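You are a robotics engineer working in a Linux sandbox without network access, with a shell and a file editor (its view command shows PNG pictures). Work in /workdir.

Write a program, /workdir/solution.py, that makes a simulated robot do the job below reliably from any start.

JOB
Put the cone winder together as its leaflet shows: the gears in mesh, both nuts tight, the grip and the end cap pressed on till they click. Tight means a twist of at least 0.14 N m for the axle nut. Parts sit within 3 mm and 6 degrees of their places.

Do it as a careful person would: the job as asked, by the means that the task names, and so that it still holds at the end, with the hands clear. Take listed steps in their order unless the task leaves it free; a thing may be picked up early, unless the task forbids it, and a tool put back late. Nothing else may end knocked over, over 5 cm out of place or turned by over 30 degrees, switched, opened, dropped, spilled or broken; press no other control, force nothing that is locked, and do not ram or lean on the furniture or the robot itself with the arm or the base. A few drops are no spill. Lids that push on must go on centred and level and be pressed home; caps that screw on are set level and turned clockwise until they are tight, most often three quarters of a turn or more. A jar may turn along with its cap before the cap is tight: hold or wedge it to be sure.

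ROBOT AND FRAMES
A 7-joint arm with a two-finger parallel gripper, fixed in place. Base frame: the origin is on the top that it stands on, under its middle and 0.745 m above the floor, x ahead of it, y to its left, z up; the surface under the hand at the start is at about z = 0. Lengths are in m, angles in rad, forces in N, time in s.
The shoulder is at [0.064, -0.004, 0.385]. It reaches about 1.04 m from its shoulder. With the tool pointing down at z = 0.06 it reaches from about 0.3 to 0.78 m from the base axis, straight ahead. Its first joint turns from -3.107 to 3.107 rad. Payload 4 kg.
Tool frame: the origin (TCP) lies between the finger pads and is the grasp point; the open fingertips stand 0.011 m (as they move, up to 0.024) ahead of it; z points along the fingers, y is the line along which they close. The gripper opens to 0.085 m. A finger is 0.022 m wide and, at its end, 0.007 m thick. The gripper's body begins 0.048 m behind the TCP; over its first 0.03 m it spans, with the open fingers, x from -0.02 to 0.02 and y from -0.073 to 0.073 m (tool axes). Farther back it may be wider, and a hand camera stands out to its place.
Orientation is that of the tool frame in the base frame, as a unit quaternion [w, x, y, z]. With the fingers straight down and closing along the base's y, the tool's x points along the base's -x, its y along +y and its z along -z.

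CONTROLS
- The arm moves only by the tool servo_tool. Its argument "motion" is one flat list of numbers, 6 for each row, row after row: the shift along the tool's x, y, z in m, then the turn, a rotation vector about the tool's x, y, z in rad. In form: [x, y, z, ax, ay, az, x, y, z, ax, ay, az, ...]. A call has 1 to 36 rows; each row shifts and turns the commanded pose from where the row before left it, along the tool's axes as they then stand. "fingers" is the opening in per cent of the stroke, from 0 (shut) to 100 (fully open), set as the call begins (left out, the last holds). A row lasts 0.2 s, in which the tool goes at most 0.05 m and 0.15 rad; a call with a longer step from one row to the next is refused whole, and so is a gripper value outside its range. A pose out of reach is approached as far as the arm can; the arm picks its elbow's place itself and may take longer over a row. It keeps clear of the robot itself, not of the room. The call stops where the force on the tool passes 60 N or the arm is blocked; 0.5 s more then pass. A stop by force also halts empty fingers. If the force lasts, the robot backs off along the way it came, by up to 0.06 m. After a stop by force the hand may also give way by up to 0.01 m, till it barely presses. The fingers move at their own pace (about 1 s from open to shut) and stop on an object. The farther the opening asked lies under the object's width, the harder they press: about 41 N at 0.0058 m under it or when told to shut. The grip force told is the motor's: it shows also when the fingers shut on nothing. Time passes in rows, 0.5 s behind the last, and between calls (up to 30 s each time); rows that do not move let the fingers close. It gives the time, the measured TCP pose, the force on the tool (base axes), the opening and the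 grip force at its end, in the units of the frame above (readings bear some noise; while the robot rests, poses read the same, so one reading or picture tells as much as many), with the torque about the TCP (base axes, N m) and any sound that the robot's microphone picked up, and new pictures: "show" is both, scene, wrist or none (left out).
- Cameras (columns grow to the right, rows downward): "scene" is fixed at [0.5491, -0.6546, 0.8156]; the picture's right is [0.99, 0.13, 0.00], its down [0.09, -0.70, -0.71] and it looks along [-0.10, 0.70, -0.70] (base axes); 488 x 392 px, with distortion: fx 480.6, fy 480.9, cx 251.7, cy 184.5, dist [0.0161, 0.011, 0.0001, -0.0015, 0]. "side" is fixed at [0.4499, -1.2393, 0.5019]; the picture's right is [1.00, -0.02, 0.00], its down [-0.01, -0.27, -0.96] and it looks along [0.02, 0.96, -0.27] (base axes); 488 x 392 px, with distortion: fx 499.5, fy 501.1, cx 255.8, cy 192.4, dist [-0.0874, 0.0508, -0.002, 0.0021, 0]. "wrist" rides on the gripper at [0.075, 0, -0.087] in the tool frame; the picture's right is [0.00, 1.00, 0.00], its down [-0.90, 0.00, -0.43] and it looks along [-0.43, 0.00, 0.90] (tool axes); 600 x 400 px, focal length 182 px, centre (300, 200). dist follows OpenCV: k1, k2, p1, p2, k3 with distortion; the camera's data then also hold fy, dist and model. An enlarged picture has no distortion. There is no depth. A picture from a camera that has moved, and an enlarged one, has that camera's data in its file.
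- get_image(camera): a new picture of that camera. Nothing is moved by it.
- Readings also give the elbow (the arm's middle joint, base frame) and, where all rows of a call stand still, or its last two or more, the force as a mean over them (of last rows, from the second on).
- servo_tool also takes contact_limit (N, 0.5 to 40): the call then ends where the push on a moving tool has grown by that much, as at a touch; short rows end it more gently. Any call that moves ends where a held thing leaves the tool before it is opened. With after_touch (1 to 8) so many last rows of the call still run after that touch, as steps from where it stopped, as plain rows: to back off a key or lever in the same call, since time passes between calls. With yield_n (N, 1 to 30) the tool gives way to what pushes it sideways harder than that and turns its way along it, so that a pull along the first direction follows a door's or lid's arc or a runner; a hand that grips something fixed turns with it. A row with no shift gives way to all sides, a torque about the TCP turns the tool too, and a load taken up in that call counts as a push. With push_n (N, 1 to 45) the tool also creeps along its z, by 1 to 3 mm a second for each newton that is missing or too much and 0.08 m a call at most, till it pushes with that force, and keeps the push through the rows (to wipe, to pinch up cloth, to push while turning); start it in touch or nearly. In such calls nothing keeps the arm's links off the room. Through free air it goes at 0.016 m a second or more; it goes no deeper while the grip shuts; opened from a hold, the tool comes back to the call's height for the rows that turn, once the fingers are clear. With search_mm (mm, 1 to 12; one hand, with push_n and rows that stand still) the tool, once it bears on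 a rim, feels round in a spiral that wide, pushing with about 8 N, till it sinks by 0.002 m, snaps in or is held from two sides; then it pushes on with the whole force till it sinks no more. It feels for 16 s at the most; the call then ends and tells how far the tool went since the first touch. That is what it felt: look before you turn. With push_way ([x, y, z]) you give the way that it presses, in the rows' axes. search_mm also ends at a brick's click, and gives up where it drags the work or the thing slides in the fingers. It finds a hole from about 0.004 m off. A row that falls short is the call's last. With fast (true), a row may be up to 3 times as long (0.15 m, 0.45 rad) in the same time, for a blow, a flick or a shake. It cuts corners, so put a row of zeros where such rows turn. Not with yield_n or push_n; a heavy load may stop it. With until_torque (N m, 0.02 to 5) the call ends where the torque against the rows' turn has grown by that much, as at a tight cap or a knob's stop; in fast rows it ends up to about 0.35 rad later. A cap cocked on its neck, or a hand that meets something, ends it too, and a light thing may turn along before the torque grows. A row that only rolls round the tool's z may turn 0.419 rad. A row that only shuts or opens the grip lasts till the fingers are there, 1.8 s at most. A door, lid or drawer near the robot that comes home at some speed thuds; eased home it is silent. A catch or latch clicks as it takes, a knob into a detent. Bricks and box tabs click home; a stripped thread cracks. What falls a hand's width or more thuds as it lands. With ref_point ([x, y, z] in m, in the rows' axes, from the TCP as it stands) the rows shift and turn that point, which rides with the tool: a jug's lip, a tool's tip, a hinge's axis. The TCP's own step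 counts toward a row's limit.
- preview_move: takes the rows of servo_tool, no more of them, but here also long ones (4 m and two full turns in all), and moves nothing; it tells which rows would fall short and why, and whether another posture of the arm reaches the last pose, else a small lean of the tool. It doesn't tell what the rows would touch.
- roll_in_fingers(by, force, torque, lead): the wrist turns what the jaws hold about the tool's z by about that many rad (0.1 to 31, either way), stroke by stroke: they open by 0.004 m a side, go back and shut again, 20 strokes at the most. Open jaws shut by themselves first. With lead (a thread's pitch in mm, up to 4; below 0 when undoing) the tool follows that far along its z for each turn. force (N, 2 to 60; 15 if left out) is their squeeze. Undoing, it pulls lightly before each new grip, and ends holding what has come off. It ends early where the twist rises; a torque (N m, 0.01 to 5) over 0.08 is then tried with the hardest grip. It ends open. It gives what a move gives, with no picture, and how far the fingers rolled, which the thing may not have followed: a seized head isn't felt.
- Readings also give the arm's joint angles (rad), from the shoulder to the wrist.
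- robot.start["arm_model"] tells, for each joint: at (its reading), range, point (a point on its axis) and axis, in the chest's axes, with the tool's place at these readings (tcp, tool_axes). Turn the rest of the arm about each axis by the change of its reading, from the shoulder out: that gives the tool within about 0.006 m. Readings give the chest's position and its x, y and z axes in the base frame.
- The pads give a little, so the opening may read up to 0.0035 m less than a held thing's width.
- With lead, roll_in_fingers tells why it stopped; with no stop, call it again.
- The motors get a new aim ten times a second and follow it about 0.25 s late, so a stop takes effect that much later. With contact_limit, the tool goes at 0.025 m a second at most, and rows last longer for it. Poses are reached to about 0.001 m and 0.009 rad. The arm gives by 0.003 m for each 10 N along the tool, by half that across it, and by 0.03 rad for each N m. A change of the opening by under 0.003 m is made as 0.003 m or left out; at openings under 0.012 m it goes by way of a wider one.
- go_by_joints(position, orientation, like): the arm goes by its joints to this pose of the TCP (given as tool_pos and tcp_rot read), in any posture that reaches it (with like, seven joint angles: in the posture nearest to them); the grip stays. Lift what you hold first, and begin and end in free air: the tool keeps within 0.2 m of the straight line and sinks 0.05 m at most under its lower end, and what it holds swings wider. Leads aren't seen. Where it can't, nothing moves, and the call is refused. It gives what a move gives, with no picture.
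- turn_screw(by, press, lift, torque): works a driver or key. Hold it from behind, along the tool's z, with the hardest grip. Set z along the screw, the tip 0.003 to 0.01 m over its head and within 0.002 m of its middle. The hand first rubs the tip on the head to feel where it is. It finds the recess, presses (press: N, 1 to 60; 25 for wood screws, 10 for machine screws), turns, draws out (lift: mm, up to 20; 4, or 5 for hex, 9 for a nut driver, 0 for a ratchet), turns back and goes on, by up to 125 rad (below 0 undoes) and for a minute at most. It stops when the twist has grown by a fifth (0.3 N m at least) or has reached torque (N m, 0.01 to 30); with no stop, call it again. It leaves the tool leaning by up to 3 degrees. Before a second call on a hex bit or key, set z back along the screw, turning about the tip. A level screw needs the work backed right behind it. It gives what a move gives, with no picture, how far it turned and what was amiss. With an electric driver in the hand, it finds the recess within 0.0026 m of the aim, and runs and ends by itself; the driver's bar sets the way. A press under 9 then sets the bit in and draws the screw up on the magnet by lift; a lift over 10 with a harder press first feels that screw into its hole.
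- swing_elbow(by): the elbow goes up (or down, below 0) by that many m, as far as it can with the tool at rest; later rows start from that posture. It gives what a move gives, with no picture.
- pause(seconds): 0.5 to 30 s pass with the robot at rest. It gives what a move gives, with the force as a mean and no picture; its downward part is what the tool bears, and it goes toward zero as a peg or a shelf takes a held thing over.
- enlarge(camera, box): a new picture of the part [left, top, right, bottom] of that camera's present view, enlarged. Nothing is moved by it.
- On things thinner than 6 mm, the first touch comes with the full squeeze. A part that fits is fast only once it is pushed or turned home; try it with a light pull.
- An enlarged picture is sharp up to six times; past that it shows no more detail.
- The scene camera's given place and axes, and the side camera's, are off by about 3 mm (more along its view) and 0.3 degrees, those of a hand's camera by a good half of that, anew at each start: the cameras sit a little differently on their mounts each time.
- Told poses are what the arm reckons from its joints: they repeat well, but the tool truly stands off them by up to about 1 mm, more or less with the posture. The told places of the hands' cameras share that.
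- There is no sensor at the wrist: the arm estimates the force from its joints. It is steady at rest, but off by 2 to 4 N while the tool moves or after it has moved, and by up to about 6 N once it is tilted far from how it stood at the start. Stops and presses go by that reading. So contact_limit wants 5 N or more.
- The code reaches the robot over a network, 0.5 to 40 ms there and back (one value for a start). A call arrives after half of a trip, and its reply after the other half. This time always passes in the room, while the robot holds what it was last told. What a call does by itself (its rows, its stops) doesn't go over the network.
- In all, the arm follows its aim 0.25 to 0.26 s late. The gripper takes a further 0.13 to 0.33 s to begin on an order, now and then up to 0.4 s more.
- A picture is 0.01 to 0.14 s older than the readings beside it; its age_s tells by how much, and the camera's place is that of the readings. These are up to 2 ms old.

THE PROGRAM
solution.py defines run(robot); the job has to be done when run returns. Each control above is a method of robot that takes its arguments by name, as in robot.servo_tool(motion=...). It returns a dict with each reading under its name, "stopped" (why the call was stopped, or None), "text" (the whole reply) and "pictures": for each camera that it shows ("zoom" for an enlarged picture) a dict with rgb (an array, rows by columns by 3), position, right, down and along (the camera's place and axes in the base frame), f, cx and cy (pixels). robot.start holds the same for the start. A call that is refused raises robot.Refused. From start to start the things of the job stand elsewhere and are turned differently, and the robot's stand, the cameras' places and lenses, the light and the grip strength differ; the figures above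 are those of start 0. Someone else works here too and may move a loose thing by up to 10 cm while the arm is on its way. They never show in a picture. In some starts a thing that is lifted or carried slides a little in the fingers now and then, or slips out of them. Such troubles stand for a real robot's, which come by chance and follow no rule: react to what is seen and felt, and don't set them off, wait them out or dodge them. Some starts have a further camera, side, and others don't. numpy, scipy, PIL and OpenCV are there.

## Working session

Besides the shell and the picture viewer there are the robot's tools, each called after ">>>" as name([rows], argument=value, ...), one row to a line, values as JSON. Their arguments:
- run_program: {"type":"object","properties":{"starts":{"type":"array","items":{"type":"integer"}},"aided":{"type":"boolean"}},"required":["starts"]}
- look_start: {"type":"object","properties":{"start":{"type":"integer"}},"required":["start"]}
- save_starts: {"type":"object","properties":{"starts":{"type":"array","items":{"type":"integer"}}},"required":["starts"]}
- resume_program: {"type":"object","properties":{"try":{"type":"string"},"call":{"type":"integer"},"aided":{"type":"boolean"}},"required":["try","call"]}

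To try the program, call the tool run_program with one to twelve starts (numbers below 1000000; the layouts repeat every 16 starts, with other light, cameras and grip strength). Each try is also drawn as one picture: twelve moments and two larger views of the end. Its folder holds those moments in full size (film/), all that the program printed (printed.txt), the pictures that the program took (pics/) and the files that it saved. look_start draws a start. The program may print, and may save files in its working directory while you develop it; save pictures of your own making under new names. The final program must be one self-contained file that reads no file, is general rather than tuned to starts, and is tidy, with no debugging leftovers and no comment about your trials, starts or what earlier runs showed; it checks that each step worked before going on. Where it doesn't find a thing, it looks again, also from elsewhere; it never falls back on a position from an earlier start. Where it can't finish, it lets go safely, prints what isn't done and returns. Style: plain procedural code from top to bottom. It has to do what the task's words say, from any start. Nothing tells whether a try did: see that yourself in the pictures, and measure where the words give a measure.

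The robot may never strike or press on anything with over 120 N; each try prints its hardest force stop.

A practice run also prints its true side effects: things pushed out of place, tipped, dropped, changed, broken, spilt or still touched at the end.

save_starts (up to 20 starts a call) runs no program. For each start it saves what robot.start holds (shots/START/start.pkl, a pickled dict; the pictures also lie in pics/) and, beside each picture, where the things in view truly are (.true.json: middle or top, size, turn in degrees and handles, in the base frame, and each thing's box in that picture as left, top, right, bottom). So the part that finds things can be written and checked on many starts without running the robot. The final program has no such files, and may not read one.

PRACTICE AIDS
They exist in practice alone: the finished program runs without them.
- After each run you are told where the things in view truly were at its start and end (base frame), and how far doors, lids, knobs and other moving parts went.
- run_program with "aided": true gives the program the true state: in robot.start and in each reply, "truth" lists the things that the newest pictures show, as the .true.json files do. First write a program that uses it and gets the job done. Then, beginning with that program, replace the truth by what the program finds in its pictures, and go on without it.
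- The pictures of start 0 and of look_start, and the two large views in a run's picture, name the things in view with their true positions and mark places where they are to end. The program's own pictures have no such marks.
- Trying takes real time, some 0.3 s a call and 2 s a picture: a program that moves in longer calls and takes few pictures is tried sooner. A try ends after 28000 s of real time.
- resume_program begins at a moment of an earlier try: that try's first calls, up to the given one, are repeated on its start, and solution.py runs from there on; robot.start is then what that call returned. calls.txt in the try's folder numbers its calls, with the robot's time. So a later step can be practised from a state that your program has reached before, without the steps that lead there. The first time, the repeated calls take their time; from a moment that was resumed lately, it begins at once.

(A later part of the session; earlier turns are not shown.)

>>> run_program(starts=[2000,2001,2002,2003,2004,2005,2006,2007,2008,2013,2014,2015])

```text
start 2000: the program ran to its end; ended at 1378 s after 620 calls; force stops 0; side effects: none; picture: runs/042_start2000/film.png
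truly, at the start (base frame, m): white spacer collar middle [0.38, -0.091, 0.005], turned -36.0 degrees; white spacer collar middle [0.572, 0.012, 0.005], turned -102.0 degrees; white spacer collar middle [0.574, -0.189, 0.005], turned 50.0 degrees; large crank gear middle [0.302, 0.223, 0.018], turned 44.0 degrees; dark idler gear middle [0.387, 0.317, 0.012], turned 64.0 degrees; geared spindle middle [0.406, -0.177, 0.05], turned 29.0 degrees; empty green card cone middle [0.777, -0.055, 0.055], turned -144.0 degrees; yarn guide middle [0.678, -0.093, 0.053], turned 123.0 degrees; blue tension roller middle [0.6, -0.139, 0.012], turned -106.0 degrees; axle nut middle [0.486, -0.202, 0.007], turned -87.0 degrees; axle nut middle [0.31, -0.067, 0.007], turned -91.0 degrees; red crank grip middle [0.174, -0.056, 0.024], turned -151.0 degrees; black end cap middle [0.508, 0.064, 0.007], turned -5.0 degrees; dark swift arm middle [0.746, -0.23, 0.01], turned 45.0 degrees; pale swift arm middle [0.789, -0.272, 0.01], turned 45.0 degrees; brass washer middle [0.785, -0.424, 0.002], turned -45.0 degrees
truly, at the end (base frame, m): white spacer collar middle [0.458, -0.005, 0.023], turned -11.0 degrees; white spacer collar middle [0.401, 0.052, 0.023], turned 38.0 degrees; white spacer collar middle [0.495, -0.042, 0.023], turned 10.0 degrees; large crank gear middle [0.401, 0.051, 0.046], turned -46.0 degrees; dark idler gear middle [0.458, -0.005, 0.04], turned -64.0 degrees; geared spindle middle [0.494, -0.042, 0.078], turned 83.0 degrees; empty green card cone middle [0.495, -0.042, 0.103], turned 94.0 degrees; yarn guide middle [0.562, -0.07, 0.071], turned 136.0 degrees; blue tension roller middle [0.521, -0.111, 0.03], turned -121.0 degrees; axle nut middle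 [0.401, 0.052, 0.059], turned -25.0 degrees; axle nut middle [0.458, -0.005, 0.059], turned -96.0 degrees; red crank grip middle [0.375, 0.078, 0.064], turned -156.0 degrees; black end cap middle [0.521, -0.111, 0.05], turned -67.0 degrees; cone winder leaflet middle [0.635, 0.162, 0.133], turned -45.0 degrees; dark swift arm middle [0.746, -0.23, 0.01], turned 45.0 degrees; pale swift arm middle [0.789, -0.272, 0.01], turned 45.0 degrees
The cone winder is put together.

start 2001: the program ran to its end; ended at 1139 s after 526 calls; force stops 0; side effects: none; picture: runs/042_start2001/film.png
truly, at the start (base frame, m): white spacer collar middle [0.398, 0.421, 0.005], turned -60.0 degrees; white spacer collar middle [0.669, 0.071, 0.005], turned 68.0 degrees; white spacer collar middle [0.703, 0.158, 0.005], turned -75.0 degrees; large crank gear middle [0.245, 0.305, 0.018], turned 0.0 degrees; dark idler gear middle [0.275, 0.407, 0.012], turned -88.0 degrees; geared spindle middle [0.697, 0.34, 0.05], turned -31.0 degrees; empty green card cone middle [0.679, 0.421, 0.055], turned -88.0 degrees; yarn guide middle [0.525, 0.404, 0.053], turned -19.0 degrees; blue tension roller middle [0.587, 0.156, 0.012], turned -151.0 degrees; axle nut middle [0.39, 0.124, 0.007], turned 11.0 degrees; axle nut middle [0.467, 0.419, 0.007], turned 154.0 degrees; red crank grip middle [0.33, 0.251, 0.024], turned -152.0 degrees; black end cap middle [0.648, 0.209, 0.007], turned 86.0 degrees; cone winder leaflet middle [0.5, 0.566, 0.133], turned 1.0 degrees
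truly, at the end (base frame, m): white spacer collar middle [0.53, 0.32, 0.023], turned -83.0 degrees; white spacer collar middle [0.478, 0.32, 0.023], turned 153.0 degrees; white spacer collar middle [0.397, 0.32, 0.023], turned -3.0 degrees; large crank gear middle [0.397, 0.32, 0.046], turned -3.0 degrees; dark idler gear middle [0.477, 0.32, 0.04], turned -133.0 degrees; geared spindle middle [0.529, 0.32, 0.078], turned 17.0 degrees; empty green card cone middle [0.53, 0.32, 0.103], turned -76.0 degrees; yarn guide middle [0.597, 0.347, 0.071], turned 1.0 degrees; blue tension roller middle [0.597, 0.29, 0.03], turned -85.0 degrees; axle nut middle [0.397, 0.32, 0.059], turned 36.0 degrees; axle nut middle [0.478, 0.32, 0.059], turned 148.0 degrees; red crank grip middle [0.36, 0.322, 0.064], turned 178.0 degrees; black end cap middle [0.597, 0.29, 0.051], turned 63.0 degrees; cone winder leaflet middle [0.5, 0.566, 0.133], turned 1.0 degrees; dark swift arm middle [0.84, 0.365, 0.01], turned 90.0 degrees; pale swift arm middle [0.9, 0.365, 0.01], turned 90.0 degrees
The cone winder is put together.

start 2002: the program ran to its end; ended at 1041 s after 496 calls; force stops 0; side effects: none; picture: runs/042_start2002/film.png
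truly, at the start (base frame, m): white spacer collar middle [0.196, 0.391, 0.005], turned 120.0 degrees; white spacer collar middle [0.568, 0.205, 0.005], turned -120.0 degrees; white spacer collar middle [0.643, 0.117, 0.005], turned -139.0 degrees; large crank gear middle [0.301, 0.179, 0.018], turned -115.0 degrees; dark idler gear middle [0.282, 0.331, 0.012], turned 2.0 degrees; geared spindle middle [0.695, 0.273, 0.05], turned 15.0 degrees; empty green card cone middle [0.458, 0.091, 0.055], turned -28.0 degrees; yarn guide middle [0.692, 0.411, 0.053], turned 127.0 degrees; blue tension roller middle [0.464, 0.203, 0.012], turned 57.0 degrees; axle nut middle [0.211, 0.494, 0.007], turned -127.0 degrees; axle nut middle [0.528, 0.43, 0.007], turned 155.0 degrees; red crank grip middle [0.372, 0.419, 0.024], turned -97.0 degrees; black end cap middle [0.544, 0.077, 0.007], turned 50.0 degrees; cone winder leaflet middle [0.477, 0.567, 0.133], turned 1.0 degrees
truly, at the end (base frame, m): white spacer collar middle [0.477, 0.32, 0.023], turned -102.0 degrees; white spacer collar middle [0.53, 0.32, 0.023], turned -137.0 degrees; large crank gear middle [0.397, 0.32, 0.046], turned 0.0 degrees; dark idler gear middle [0.478, 0.32, 0.04], turned -39.0 degrees; geared spindle middle [0.53, 0.32, 0.078], turned 25.0 degrees; empty green card cone middle [0.53, 0.32, 0.103], turned -4.0 degrees; yarn guide middle [0.597, 0.347, 0.071], turned 180.0 degrees; blue tension roller middle [0.597, 0.29, 0.03], turned 58.0 degrees; axle nut middle [0.478, 0.32, 0.059], turned -83.0 degrees; axle nut middle [0.397, 0.32, 0.059], turned 153.0 degrees; red crank grip middle [0.36, 0.32, 0.064], turned -53.0 degrees; black end cap middle [0.597, 0.29, 0.051], turned 68.0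 degrees; cone winder leaflet middle [0.477, 0.567, 0.133], turned 1.0 degrees; dark swift arm middle [0.84, 0.365, 0.01], turned 90.0 degrees; pale swift arm middle [0.9, 0.365, 0.01], turned 90.0 degrees
The cone winder is put together.

start 2003: the program ran to its end; ended at 1090 s after 533 calls; force stops 0; side effects: none; picture: runs/042_start2003/film.png
truly, at the start (base frame, m): white spacer collar middle [0.214, -0.245, 0.005], turned 15.0 degrees; white spacer collar middle [0.199, -0.561, 0.005], turned -63.0 degrees; white spacer collar middle [0.435, -0.531, 0.005], turned -137.0 degrees; large crank gear middle [0.325, -0.296, 0.018], turned -87.0 degrees; dark idler gear middle [0.447, -0.262, 0.012], turned -175.0 degrees; geared spindle middle [0.248, -0.738, 0.05], turned -2.0 degrees; empty green card cone middle [0.416, -0.699, 0.055], turned 164.0 degrees; yarn guide middle [0.208, -0.641, 0.053], turned -63.0 degrees; blue tension roller middle [0.134, -0.39, 0.012], turned -29.0 degrees; axle nut middle [0.096, -0.657, 0.007], turned -159.0 degrees; axle nut middle [0.151, -0.528, 0.007], turned 127.0 degrees; red crank grip middle [0.216, -0.301, 0.024], turned 86.0 degrees; black end cap middle [0.145, -0.691, 0.007], turned -51.0 degrees; shaft lever middle [0.5, -0.187, 0.006], turned -90.0 degrees; shaft lever middle [0.5, -0.143, 0.006], turned -90.0 degrees; shaft lever middle [0.5, -0.099, 0.006], turned -90.0 degrees
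truly, at the end (base frame, m): white spacer collar middle [0.32, -0.58, 0.023], turned -10.0 degrees; white spacer collar middle [0.32, -0.527, 0.023], turned -80.0 degrees; white spacer collar middle [0.32, -0.448, 0.023], turned -14.0 degrees; large crank gear middle [0.32, -0.447, 0.046], turned -90.0 degrees; dark idler gear middle [0.32, -0.528, 0.04], turned 131.0 degrees; geared spindle middle [0.32, -0.58, 0.078], turned 37.0 degrees; empty green card cone middle [0.32, -0.58, 0.103], turned 163.0 degrees; yarn guide middle [0.347, -0.647, 0.071], turned 90.0 degrees; blue tension roller middle [0.29, -0.647, 0.03], turned -6.0 degrees; axle nut middle [0.32, -0.528, 0.059], turned -140.0 degrees; axle nut middle [0.32, -0.447, 0.059], turned 135.0 degrees; red crank grip middle [0.32, -0.41, 0.064], turned 77.0 degrees; black end cap middle [0.29, -0.647, 0.05], turned -34.0 degrees; cone winder leaflet middle [0.564, -0.535, 0.133], turned -90.0 degrees; dark swift arm middle [0.365, -0.89, 0.01], turned 0.0 degrees; pale swift arm middle [0.365, -0.95, 0.01], turned 0.0 degrees
The cone winder is put together.

start 2004: the program ran to its end; ended at 1264 s after 590 calls; force stops 0; side effects: none; picture: runs/042_start2004/film.png
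truly, at the start (base frame, m): white spacer collar middle [0.607, -0.017, 0.005], turned -114.0 degrees; white spacer collar middle [0.51, 0.098, 0.005], turned 131.0 degrees; white spacer collar middle [0.496, -0.335, 0.005], turned 117.0 degrees; large crank gear middle [0.339, -0.102, 0.018], turned 136.0 degrees; dark idler gear middle [0.366, 0.141, 0.012], turned 18.0 degrees; geared spindle middle [0.457, -0.208, 0.05], turned 23.0 degrees; empty green card cone middle [0.724, -0.178, 0.055], turned 22.0 degrees; yarn guide middle [0.893, -0.086, 0.053], turned 39.0 degrees; blue tension roller middle [0.428, -0.407, 0.012], turned -101.0 degrees; axle nut middle [0.444, 0.092, 0.007], turned 154.0 degrees; axle nut middle [0.466, -0.126, 0.007], turned 39.0 degrees; red crank grip middle [0.227, -0.184, 0.024], turned -114.0 degrees; black end cap middle [0.685, -0.253, 0.007], turned 12.0 degrees; shaft lever middle [0.415, 0.292, 0.006], turned -45.0 degrees; shaft lever middle [0.384, 0.323, 0.006], turned -45.0 degrees; shaft lever middle [0.353, 0.354, 0.006], turned -45.0 degrees
truly, at the end (base frame, m): white spacer collar middle [0.472, -0.019, 0.023], turned 2.0 degrees; white spacer collar middle [0.529, -0.076, 0.023], turned 89.0 degrees; white spacer collar middle [0.565, -0.113, 0.023], turned 155.0 degrees; large crank gear middle [0.472, -0.019, 0.046], turned -46.0 degrees; dark idler gear middle [0.529, -0.076, 0.04], turned -44.0 degrees; geared spindle middle [0.565, -0.113, 0.078], turned 31.0 degrees; empty green card cone middle [0.566, -0.112, 0.103], turned 25.0 degrees; yarn guide middle [0.632, -0.141, 0.071], turned 135.0 degrees; blue tension roller middle [0.592, -0.182, 0.03], turned -74.0 degrees; axle nut middle [0.472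, -0.019, 0.059], turned -173.0 degrees; axle nut middle [0.529, -0.076, 0.059], turned -8.0 degrees; red crank grip middle [0.446, 0.007, 0.064], turned -84.0 degrees; black end cap middle [0.592, -0.181, 0.05], turned 37.0 degrees; cone winder leaflet middle [0.687, 0.116, 0.133], turned -46.0 degrees; dark swift arm middle [0.817, -0.3, 0.01], turned 45.0 degrees; pale swift arm middle [0.859, -0.343, 0.01], turned 45.0 degrees
The cone winder is put together.

start 2005: the program ran to its end; ended at 1191 s after 572 calls; force stops 0; side effects: none; picture: runs/042_start2005/film.png
truly, at the start (base frame, m): white spacer collar middle [0.206, -0.358, 0.005], turned 54.0 degrees; white spacer collar middle [0.322, -0.759, 0.005], turned -17.0 degrees; white spacer collar middle [0.204, -0.667, 0.005], turned -105.0 degrees; large crank gear middle [0.321, -0.289, 0.018], turned -90.0 degrees; dark idler gear middle [0.493, -0.261, 0.012], turned 86.0 degrees; geared spindle middle [0.019, -0.605, 0.05], turned -156.0 degrees; empty green card cone middle [0.383, -0.745, 0.055], turned 25.0 degrees; yarn guide middle [0.129, -0.771, 0.053], turned -2.0 degrees; blue tension roller middle [0.174, -0.601, 0.012], turned 23.0 degrees; axle nut middle [0.423, -0.513, 0.007], turned 165.0 degrees; axle nut middle [0.438, -0.392, 0.007], turned 67.0 degrees; red crank grip middle [0.176, -0.408, 0.024], turned -16.0 degrees; black end cap middle [0.157, -0.71, 0.007], turned 118.0 degrees; bare cloth roller middle [0.168, -0.09, 0.023], turned -90.0 degrees
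truly, at the end (base frame, m): white spacer collar middle [0.32, -0.58, 0.023], turned 65.0 degrees; white spacer collar middle [0.32, -0.447, 0.023], turned 30.0 degrees; white spacer collar middle [0.32, -0.528, 0.023], turned -123.0 degrees; large crank gear middle [0.32, -0.447, 0.046], turned -91.0 degrees; dark idler gear middle [0.319, -0.528, 0.04], turned 110.0 degrees; geared spindle middle [0.32, -0.579, 0.078], turned -115.0 degrees; empty green card cone middle [0.32, -0.58, 0.103], turned 18.0 degrees; yarn guide middle [0.347, -0.647, 0.071], turned 90.0 degrees; blue tension roller middle [0.29, -0.647, 0.03], turned 83.0 degrees; axle nut middle [0.32, -0.447, 0.059], turned 143.0 degrees; axle nut middle [0.32, -0.528, 0.059], turned -175.0 degrees; red crank grip middle [0.32, -0.41, 0.064], turned 52.0 degrees; black end cap middle [0.29, -0.647, 0.05], turned 100.0 degrees; cone winder leaflet middle [0.564, -0.535, 0.133], turned -90.0 degrees; dark swift arm middle [0.365, -0.89, 0.01], turned 0.0 degrees; pale swift arm middle [0.365, -0.95, 0.01], turned 0.0 degrees
The cone winder is put together.

start 2006: the program ran to its end; ended at 1179 s after 565 calls; force stops 0; side effects: none; picture: runs/042_start2006/film.png
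truly, at the start (base frame, m): white spacer collar middle [0.408, 0.184, 0.005], turned -121.0 degrees; white spacer collar middle [0.451, 0.227, 0.005], turned 110.0 degrees; white spacer collar middle [0.283, 0.415, 0.005], turned 151.0 degrees; large crank gear middle [0.163, 0.262, 0.018], turned 4.0 degrees; dark idler gear middle [0.092, 0.475, 0.012], turned 1.0 degrees; geared spindle middle [0.402, 0.12, 0.05], turned -94.0 degrees; empty green card cone middle [0.644, 0.418, 0.055], turned 115.0 degrees; yarn guide middle [0.563, 0.417, 0.053], turned -147.0 degrees; blue tension roller middle [0.496, 0.424, 0.012], turned 53.0 degrees; axle nut middle [0.114, 0.364, 0.007], turned 175.0 degrees; axle nut middle [0.493, 0.199, 0.007], turned -74.0 degrees; red crank grip middle [0.272, 0.114, 0.024], turned 161.0 degrees; black end cap middle [0.373, 0.415, 0.007], turned -52.0 degrees
truly, at the end (base frame, m): white spacer collar middle [0.378, 0.32, 0.023], turned -15.0 degrees; white spacer collar middle [0.429, 0.32, 0.023], turned 96.0 degrees; white spacer collar middle [0.297, 0.32, 0.023], turned -42.0 degrees; large crank gear middle [0.297, 0.32, 0.046], turned -1.0 degrees; dark idler gear middle [0.378, 0.32, 0.04], turned -118.0 degrees; geared spindle middle [0.429, 0.32, 0.078], turned -80.0 degrees; empty green card cone middle [0.43, 0.32, 0.103], turned 133.0 degrees; yarn guide middle [0.497, 0.347, 0.071], turned 180.0 degrees; blue tension roller middle [0.497, 0.29, 0.03], turned 35.0 degrees; axle nut middle [0.297, 0.32, 0.059], turned 152.0 degrees; axle nut middle [0.378, 0.32, 0.059], turned -62.0 degrees; red crank grip middle [0.26, 0.321, 0.064], turned 90.0 degrees; black end cap middle [0.497, 0.29, 0.051], turned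 68.0 degrees; cone winder leaflet middle [0.385, 0.564, 0.133], turned 0.0 degrees; dark swift arm middle [0.74, 0.365, 0.01], turned 90.0 degrees; pale swift arm middle [0.8, 0.365, 0.01], turned 90.0 degrees
The cone winder is put together.

start 2007: the program ran to its end; ended at 1242 s after 579 calls; force stops 0; side effects: none; picture: runs/042_start2007/film.png
truly, at the start (base frame, m): white spacer collar middle [0.319, 0.14, 0.005], turned -73.0 degrees; white spacer collar middle [0.187, 0.093, 0.005], turned 147.0 degrees; white spacer collar middle [0.373, 0.204, 0.005], turned 67.0 degrees; large crank gear middle [0.198, 0.316, 0.018], turned -5.0 degrees; dark idler gear middle [0.165, 0.438, 0.012], turned -10.0 degrees; geared spindle middle [0.584, 0.07, 0.05], turned 136.0 degrees; empty green card cone middle [0.632, 0.245, 0.055], turned 58.0 degrees; yarn guide middle [0.646, 0.421, 0.053], turned -101.0 degrees; blue tension roller middle [0.433, 0.082, 0.012], turned -156.0 degrees; axle nut middle [0.312, 0.413, 0.007], turned -29.0 degrees; axle nut middle [0.566, 0.173, 0.007], turned 127.0 degrees; red crank grip middle [0.442, 0.178, 0.024], turned 144.0 degrees; black end cap middle [0.381, 0.111, 0.007], turned 61.0 degrees; cone winder leaflet middle [0.435, 0.564, 0.133], turned 0.0 degrees
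truly, at the end (base frame, m): white spacer collar middle [0.479, 0.32, 0.023], turned -97.0 degrees; white spacer collar middle [0.347, 0.32, 0.023], turned -179.0 degrees; white spacer collar middle [0.428, 0.32, 0.023], turned 79.0 degrees; large crank gear middle [0.347, 0.32, 0.046], turned -1.0 degrees; dark idler gear middle [0.427, 0.32, 0.04], turned -78.0 degrees; geared spindle middle [0.48, 0.32, 0.078], turned 178.0 degrees; empty green card cone middle [0.48, 0.321, 0.103], turned 70.0 degrees; yarn guide middle [0.547, 0.347, 0.071], turned 0.0 degrees; blue tension roller middle [0.547, 0.29, 0.03], turned -133.0 degrees; axle nut middle [0.347, 0.32, 0.059], turned 110.0 degrees; axle nut middle [0.428, 0.32, 0.059], turned 150.0 degrees; red crank grip middle [0.31, 0.32, 0.064], turned -162.0 degrees; black end cap middle [0.547, 0.29, 0.051], turned 55.0 degrees; cone winder leaflet middle [0.435, 0.564, 0.133], turned 0.0 degrees; dark swift arm middle [0.79, 0.365, 0.01], turned 90.0 degrees; pale swift arm middle [0.85, 0.365, 0.01], turned 90.0 degrees
The cone winder is put together.

start 2008: the program ran to its end; ended at 1205 s after 557 calls; force stops 0; side effects: none; picture: runs/042_start2008/film.png
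truly, at the start (base frame, m): white spacer collar middle [0.017, -0.315, 0.005], turned 51.0 degrees; white spacer collar middle [0.416, -0.49, 0.005], turned 17.0 degrees; white spacer collar middle [0.164, -0.604, 0.005], turned -148.0 degrees; large crank gear middle [0.282, -0.181, 0.018], turned -84.0 degrees; dark idler gear middle [0.408, -0.152, 0.012], turned 94.0 degrees; geared spindle middle [0.223, -0.522, 0.05], turned 37.0 degrees; empty green card cone middle [0.053, -0.555, 0.055], turned 95.0 degrees; yarn guide middle [0.416, -0.653, 0.053], turned -108.0 degrees; blue tension roller middle [0.215, -0.448, 0.012], turned 125.0 degrees; axle nut middle [0.176, -0.307, 0.007], turned -111.0 degrees; axle nut middle [0.189, -0.355, 0.007], turned -48.0 degrees; red crank grip middle [0.223, -0.604, 0.024], turned -155.0 degrees; black end cap middle [0.479, -0.665, 0.007], turned -5.0 degrees; cone winder leaflet middle [0.567, -0.424, 0.133], turned -89.0 degrees; shaft lever middle [0.5, -0.087, 0.006], turned -90.0 degrees; shaft lever middle [0.5, -0.043, 0.006], turned -90.0 degrees
truly, at the end (base frame, m): white spacer collar middle [0.32, -0.48, 0.023], turned 104.0 degrees; white spacer collar middle [0.32, -0.347, 0.023], turned 158.0 degrees; large crank gear middle [0.32, -0.347, 0.046], turned -90.0 degrees; dark idler gear middle [0.32, -0.428, 0.04], turned 69.0 degrees; geared spindle middle [0.32, -0.479, 0.078], turned 91.0 degrees; empty green card cone middle [0.32, -0.479, 0.103], turned 120.0 degrees; yarn guide middle [0.347, -0.547, 0.071], turned -90.0 degrees; blue tension roller middle [0.29, -0.547, 0.03], turned 120.0 degrees; axle nut middle [0.32, -0.347, 0.059], turned -90.0 degrees; axle nut middle [0.32, -0.428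, 0.059], turned -35.0 degrees; red crank grip middle [0.32, -0.31, 0.064], turned -112.0 degrees; black end cap middle [0.29, -0.547, 0.05], turned -58.0 degrees; cone winder leaflet middle [0.567, -0.424, 0.133], turned -89.0 degrees; dark swift arm middle [0.365, -0.79, 0.01], turned 0.0 degrees; pale swift arm middle [0.365, -0.85, 0.01], turned 0.0 degrees
The cone winder is put together.

start 2013: the program ran to its end; ended at 1139 s after 541 calls; force stops 0; side effects: none; picture: runs/042_start2013/film.png
truly, at the start (base frame, m): white spacer collar middle [0.401, 0.199, 0.005], turned -29.0 degrees; white spacer collar middle [0.316, 0.4, 0.005], turned -71.0 degrees; white spacer collar middle [0.255, 0.416, 0.005], turned -24.0 degrees; large crank gear middle [0.141, 0.367, 0.018], turned -12.0 degrees; dark idler gear middle [0.185, 0.235, 0.012], turned -49.0 degrees; geared spindle middle [0.622, 0.294, 0.05], turned -118.0 degrees; empty green card cone middle [0.549, 0.081, 0.055], turned 131.0 degrees; yarn guide middle [0.349, 0.167, 0.053], turned 150.0 degrees; blue tension roller middle [0.579, 0.426, 0.012], turned -135.0 degrees; axle nut middle [0.36, 0.425, 0.007], turned -103.0 degrees; axle nut middle [0.52, 0.427, 0.007], turned 78.0 degrees; red crank grip middle [0.39, 0.249, 0.024], turned -108.0 degrees; black end cap middle [0.631, 0.511, 0.007], turned -33.0 degrees
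truly, at the end (base frame, m): white spacer collar middle [0.429, 0.32, 0.023], turned -58.0 degrees; white spacer collar middle [0.378, 0.32, 0.023], turned -41.0 degrees; white spacer collar middle [0.297, 0.32, 0.023], turned 137.0 degrees; large crank gear middle [0.297, 0.32, 0.046], turned 0.0 degrees; dark idler gear middle [0.378, 0.32, 0.04], turned -99.0 degrees; geared spindle middle [0.43, 0.32, 0.078], turned -79.0 degrees; empty green card cone middle [0.429, 0.32, 0.103], turned 158.0 degrees; yarn guide middle [0.497, 0.347, 0.071], turned 180.0 degrees; blue tension roller middle [0.497, 0.29, 0.03], turned -159.0 degrees; axle nut middle [0.297, 0.32, 0.059], turned -90.0 degrees; axle nut middle [0.378, 0.32, 0.059], turned 138.0 degrees; red crank grip middle [0.26, 0.32, 0.064], turned -172.0 degrees; black end cap middle [0.497, 0.29, 0.051], turned -106.0 degrees; cone winder leaflet middle [0.385, 0.564, 0.133], turned 0.0 degrees; dark swift arm middle [0.74, 0.365, 0.01], turned 90.0 degrees; pale swift arm middle [0.8, 0.365, 0.01], turned 90.0 degrees
The cone winder is put together.

start 2014: the program ran to its end; ended at 1266 s after 592 calls; force stops 0; side effects: none; picture: runs/042_start2014/film.png
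truly, at the start (base frame, m): white spacer collar middle [0.338, -0.111, 0.005], turned 80.0 degrees; white spacer collar middle [0.405, -0.113, 0.005], turned -66.0 degrees; white spacer collar middle [0.285, 0.019, 0.005], turned 23.0 degrees; large crank gear middle [0.354, 0.08, 0.018], turned -42.0 degrees; dark idler gear middle [0.253, -0.055, 0.012], turned -88.0 degrees; geared spindle middle [0.644, -0.062, 0.05], turned -124.0 degrees; empty green card cone middle [0.767, -0.181, 0.055], turned -50.0 degrees; yarn guide middle [0.532, -0.287, 0.053], turned 165.0 degrees; blue tension roller middle [0.687, -0.201, 0.012], turned 130.0 degrees; axle nut middle [0.504, -0.204, 0.007], turned -105.0 degrees; axle nut middle [0.37, -0.2, 0.007], turned -169.0 degrees; red crank grip middle [0.583, 0.029, 0.024], turned -55.0 degrees; black end cap middle [0.564, -0.241, 0.007], turned 75.0 degrees
truly, at the end (base frame, m): white spacer collar middle [0.529, -0.076, 0.023], turned 94.0 degrees; white spacer collar middle [0.472, -0.019, 0.023], turned -70.0 degrees; large crank gear middle [0.472, -0.019, 0.046], turned -38.0 degrees; dark idler gear middle [0.528, -0.076, 0.04], turned -138.0 degrees; geared spindle middle [0.565, -0.113, 0.078], turned -80.0 degrees; empty green card cone middle [0.565, -0.113, 0.103], turned -41.0 degrees; yarn guide middle [0.633, -0.141, 0.071], turned -45.0 degrees; blue tension roller middle [0.592, -0.182, 0.03], turned 145.0 degrees; axle nut middle [0.472, -0.019, 0.059], turned -90.0 degrees; axle nut middle [0.529, -0.076, 0.059], turned -153.0 degrees; red crank grip middle [0.443, 0.004, 0.064], turned -1.0 degrees; black end cap middle [0.592, -0.181, 0.05], turned 42.0 degrees; cone winder leaflet middle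 [0.703, 0.089, 0.133], turned -44.0 degrees; dark swift arm middle [0.817, -0.3, 0.01], turned 45.0 degrees; pale swift arm middle [0.859, -0.343, 0.01], turned 45.0 degrees
The cone winder is put together.

start 2015: the program ran to its end; ended at 954 s after 453 calls; force stops 0; side effects: none; picture: runs/042_start2015/film.png
truly, at the start (base frame, m): white spacer collar middle [0.43, 0.181, 0.005], turned 159.0 degrees; white spacer collar middle [0.362, 0.166, 0.005], turned -145.0 degrees; white spacer collar middle [0.327, 0.06, 0.005], turned -47.0 degrees; large crank gear middle [0.181, 0.245, 0.018], turned -2.0 degrees; dark idler gear middle [0.201, 0.382, 0.012], turned -76.0 degrees; geared spindle middle [0.602, 0.16, 0.05], turned 123.0 degrees; empty green card cone middle [0.655, 0.369, 0.055], turned -7.0 degrees; yarn guide middle [0.587, 0.422, 0.053], turned 149.0 degrees; blue tension roller middle [0.359, 0.234, 0.012], turned 85.0 degrees; axle nut middle [0.427, 0.088, 0.007], turned 59.0 degrees; axle nut middle [0.476, 0.172, 0.007], turned 133.0 degrees; red crank grip middle [0.374, 0.408, 0.024], turned -121.0 degrees; black end cap middle [0.648, 0.259, 0.007], turned -120.0 degrees
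truly, at the end (base frame, m): white spacer collar middle [0.428, 0.32, 0.023], turned -172.0 degrees; white spacer collar middle [0.347, 0.32, 0.023], turned -92.0 degrees; white spacer collar middle [0.48, 0.32, 0.023], turned -25.0 degrees; large crank gear middle [0.347, 0.32, 0.046], turned 7.0 degrees; dark idler gear middle [0.428, 0.32, 0.04], turned -151.0 degrees; geared spindle middle [0.48, 0.32, 0.078], turned 139.0 degrees; empty green card cone middle [0.48, 0.32, 0.103], turned -2.0 degrees; yarn guide middle [0.547, 0.347, 0.071], turned 180.0 degrees; blue tension roller middle [0.547, 0.29, 0.03], turned 19.0 degrees; axle nut middle [0.428, 0.32, 0.059], turned 87.0 degrees; axle nut middle [0.347, 0.32, 0.059], turned 151.0 degrees; red crank grip middle [0.311, 0.316, 0.064], turned 173.0 degrees; black end cap middle [0.547, 0.29, 0.05], turned -126.0 degrees; cone winder leaflet middle [0.435, 0.564, 0.133], turned 0.0 degrees; dark swift arm middle [0.79, 0.365, 0.01], turned 90.0 degrees; pale swift arm middle [0.85, 0.365, 0.01], turned 90.0 degrees
The cone winder is put together.
```

```bash
cd /workdir && for d in runs/036* runs/041*; do echo -n "$d: "; grep '^## .*measure_on_pin crank' $d/log.txt | sed 's/.*\] \([-0-9.]*\) TRUE-d.*yaw \([-0-9.]*\) tilt.*/\1(\2)/' | tr '\n' ' '; echo; done; ls runs/042_start2015/pics | wc -l; ls runs/042_start2015/film
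```

```text
runs/036_start176: 0.1(-45.0) 0.1(-45.0) 0.1(-45.0) 0.1(-45.0) 0.3(-45.0) -0.1(-45.0) 
runs/036_start178: -0.2(0.0) -0.2(0.0) -0.2(0.0) -0.4(0.0) -1.6(-1.0) 
runs/036_start179: 0.0(-90.0) 0.0(-90.0) -1.9(-92.0) -2.9(-93.0) -2.8(-93.0) 
runs/036_start180: -0.2(-45.0) -0.2(-45.0) -0.5(-45.0) -0.5(-45.0) -0.3(-45.0) -0.8(-46.0) 
runs/036_start182: 0.2(0.0) 0.2(0.0) 0.3(0.0) 0.2(0.0) 0.3(0.0) 0.6(1.0) 1.2(1.0) 
runs/036_start184: 0.1(-90.0) 0.1(-90.0) 0.1(-90.0) 0.1(-90.0) 0.3(-90.0) 
runs/036_start188: -0.1(0.0) -0.1(0.0) -0.1(0.0) -1.5(-1.0) -1.8(-2.0) 
runs/036_start189: -0.1(0.0) -0.1(0.0) -0.1(0.0) -1.8(-2.0) -2.1(-2.0) 
runs/041_start210: 0.1(0.0) 0.1(0.0) 0.1(0.0) 0.1(0.0) -0.6(-1.0) -0.2(0.0) 
runs/041_start215: 0.1(0.0) 0.1(0.0) 0.1(0.0) -0.8(-1.0) -0.8(-1.0) 
runs/041_start218: -0.8(-1.0) -0.8(-1.0) -0.8(-1.0) -0.8(-1.0) -0.8(-1.0) -0.8(-1.0) 
runs/041_start221: 0.1(0.0) 0.1(0.0) 0.1(0.0) -1.5(-1.0) -1.8(-2.0) 
250
00_0s.png
01_34s.png
02_64s.png
03_112s.png
04_140s.png
05_178s.png
06_208s.png
07_264s.png
08_436s.png
09_653s.png
10_810s.png
11_954s.png
```

View /workdir/runs/042_start2015/film.png

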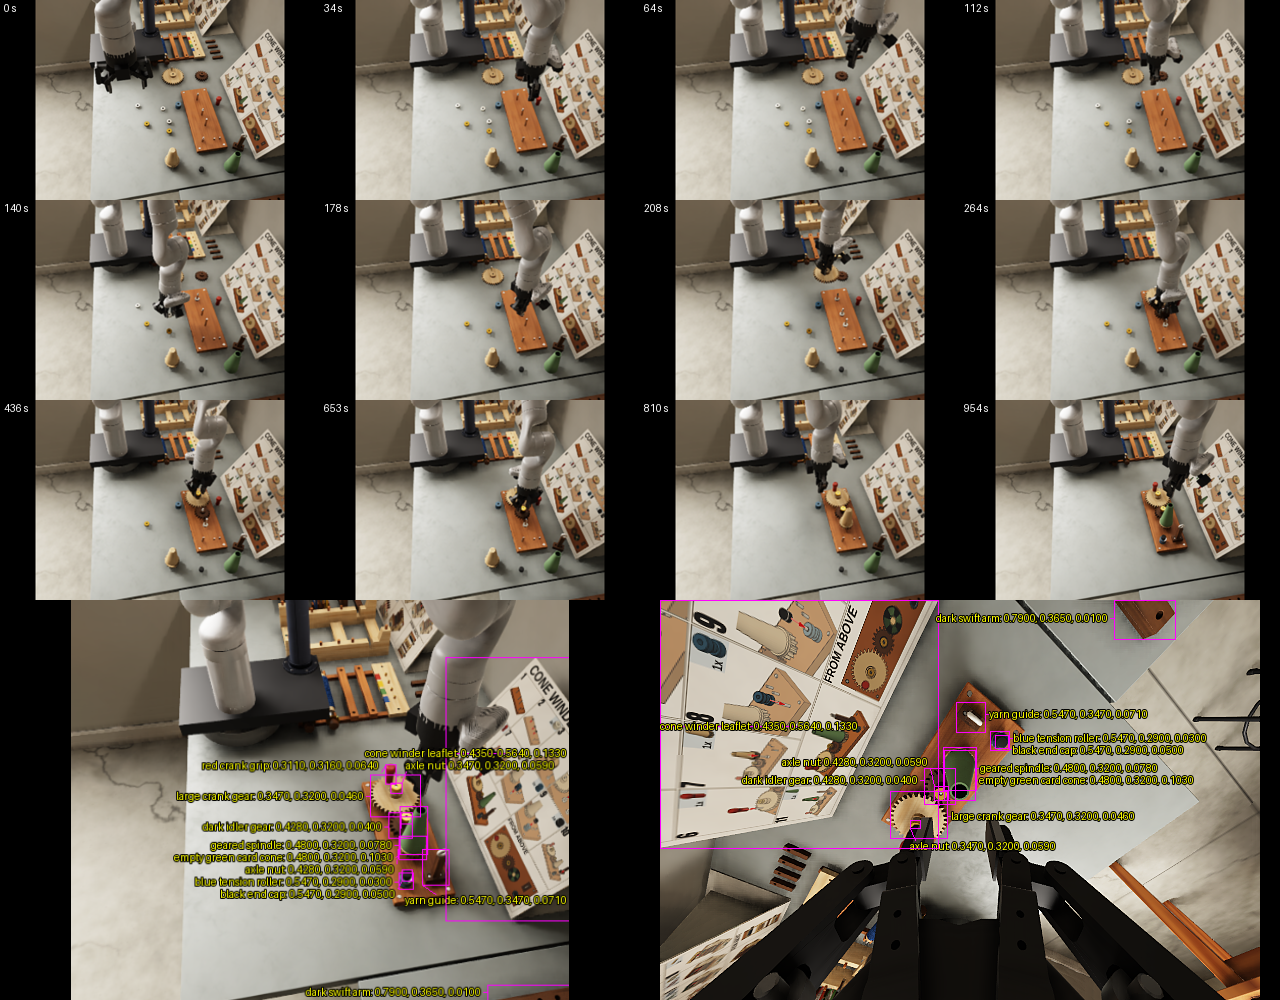

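```bash
cd /workdir; ls; ls src; wc -l src/*; cmp solution.py /tmp/solution_v042.py && echo same; cat src/90_run.py
```

```text
build.py
dev
l.sh
mont.py
p.sh
pics
runs
s.sh
shots
solution.py
src
src_v1
st.py
start0
tr.py
10_geometry.py
20_kit.py
30_match.py
40_arm.py
50_camera.py
60_board.py
70_find.py
75_search.py
80_handle.py
85_fit.py
90_run.py
  150 src/10_geometry.py
   92 src/20_kit.py
  129 src/30_match.py
  244 src/40_arm.py
   59 src/50_camera.py
   85 src/60_board.py
  243 src/70_find.py
  190 src/75_search.py
  330 src/80_handle.py
  197 src/85_fit.py
   60 src/90_run.py
 1779 total
same


# ---------------------------------------------------------------- the job

def step_of(name, kind, pin, seat, top, after=None):
    """A step of the leaflet: a part goes over a pin whose `top` is so many mm high, down to its `seat`.
    Its place depends on the part that it comes `after`."""
    return SimpleNamespace(name=name, kind=kind, pin=pin, seat=seat, top=top, after=after)


STEPS = [
    step_of("collar on axle 1", COLLAR, AXLE_1, 18, 64.3),
    step_of("collar on axle 2", COLLAR, AXLE_2, 18, 64.3),
    step_of("collar on axle 3", COLLAR, AXLE_3, 18, 66.8),
    step_of("crank gear", CRANK, AXLE_1, 28, 64.3),
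    step_of("idler gear", IDLER, AXLE_2, 28, 64.3, after=CRANK),
    step_of("nut on axle 1", NUT, AXLE_1, 52.5, 64.3),
    step_of("nut on axle 2", NUT, AXLE_2, 52.5, 64.3),
    step_of("grip", GRIP, CRANK_PIN, 40, 64, after=CRANK),
    step_of("spindle", SPINDLE, AXLE_3, 28, 66.8, after=IDLER),
    step_of("roller", ROLLER, ROLLER_PIN, 18, 51.7),
    step_of("end cap", CAP, ROLLER_PIN, 43.7, 51.7),
    step_of("yarn guide", GUIDE, DOWELS, 18, 30.5),
    step_of("cone", CONE, AXLE_3, 47.7, 127.2, after=SPINDLE),
]


def withdraw():
    """Puts down whatever the hand still holds, and takes it up, clear of everything."""
    try:
        if now.held:
            set_down()
    except (Slipped, RuntimeError, now.robot.Refused):
        if now.held:
            feel_to(raised(now.aim, -lowest(now.held)), 6)
            let_go()
    move(raised(now.aim, max(0.0, 0.25 - now.aim[2, 3])))


def begin(robot):
    now.robot, now.reading = robot, robot.start
    now.aim, now.held, now.clicked, now.slid = tool(), None, False, False
    now.parts, now.mislaid, now.tried = [], [], []
    now.board = now.leaflet = pose((0, 10, 0))  # out of the way until they are found
    now.mount = inv(tool()) @ picture_from(robot.start["pictures"]["wrist"]).T


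def run(robot):
    begin(robot)
    to_do = list(STEPS)
    try:
        now.board = find_board()
        survey()
        while to_do:
            install(to_do[0])
            to_do.pop(0)
        print("The cone winder is put together.")
    except Exception as trouble:
        print(f"Stopped: {trouble}. Not done: {', '.join(step.name for step in to_do)}.")
    withdraw()
```

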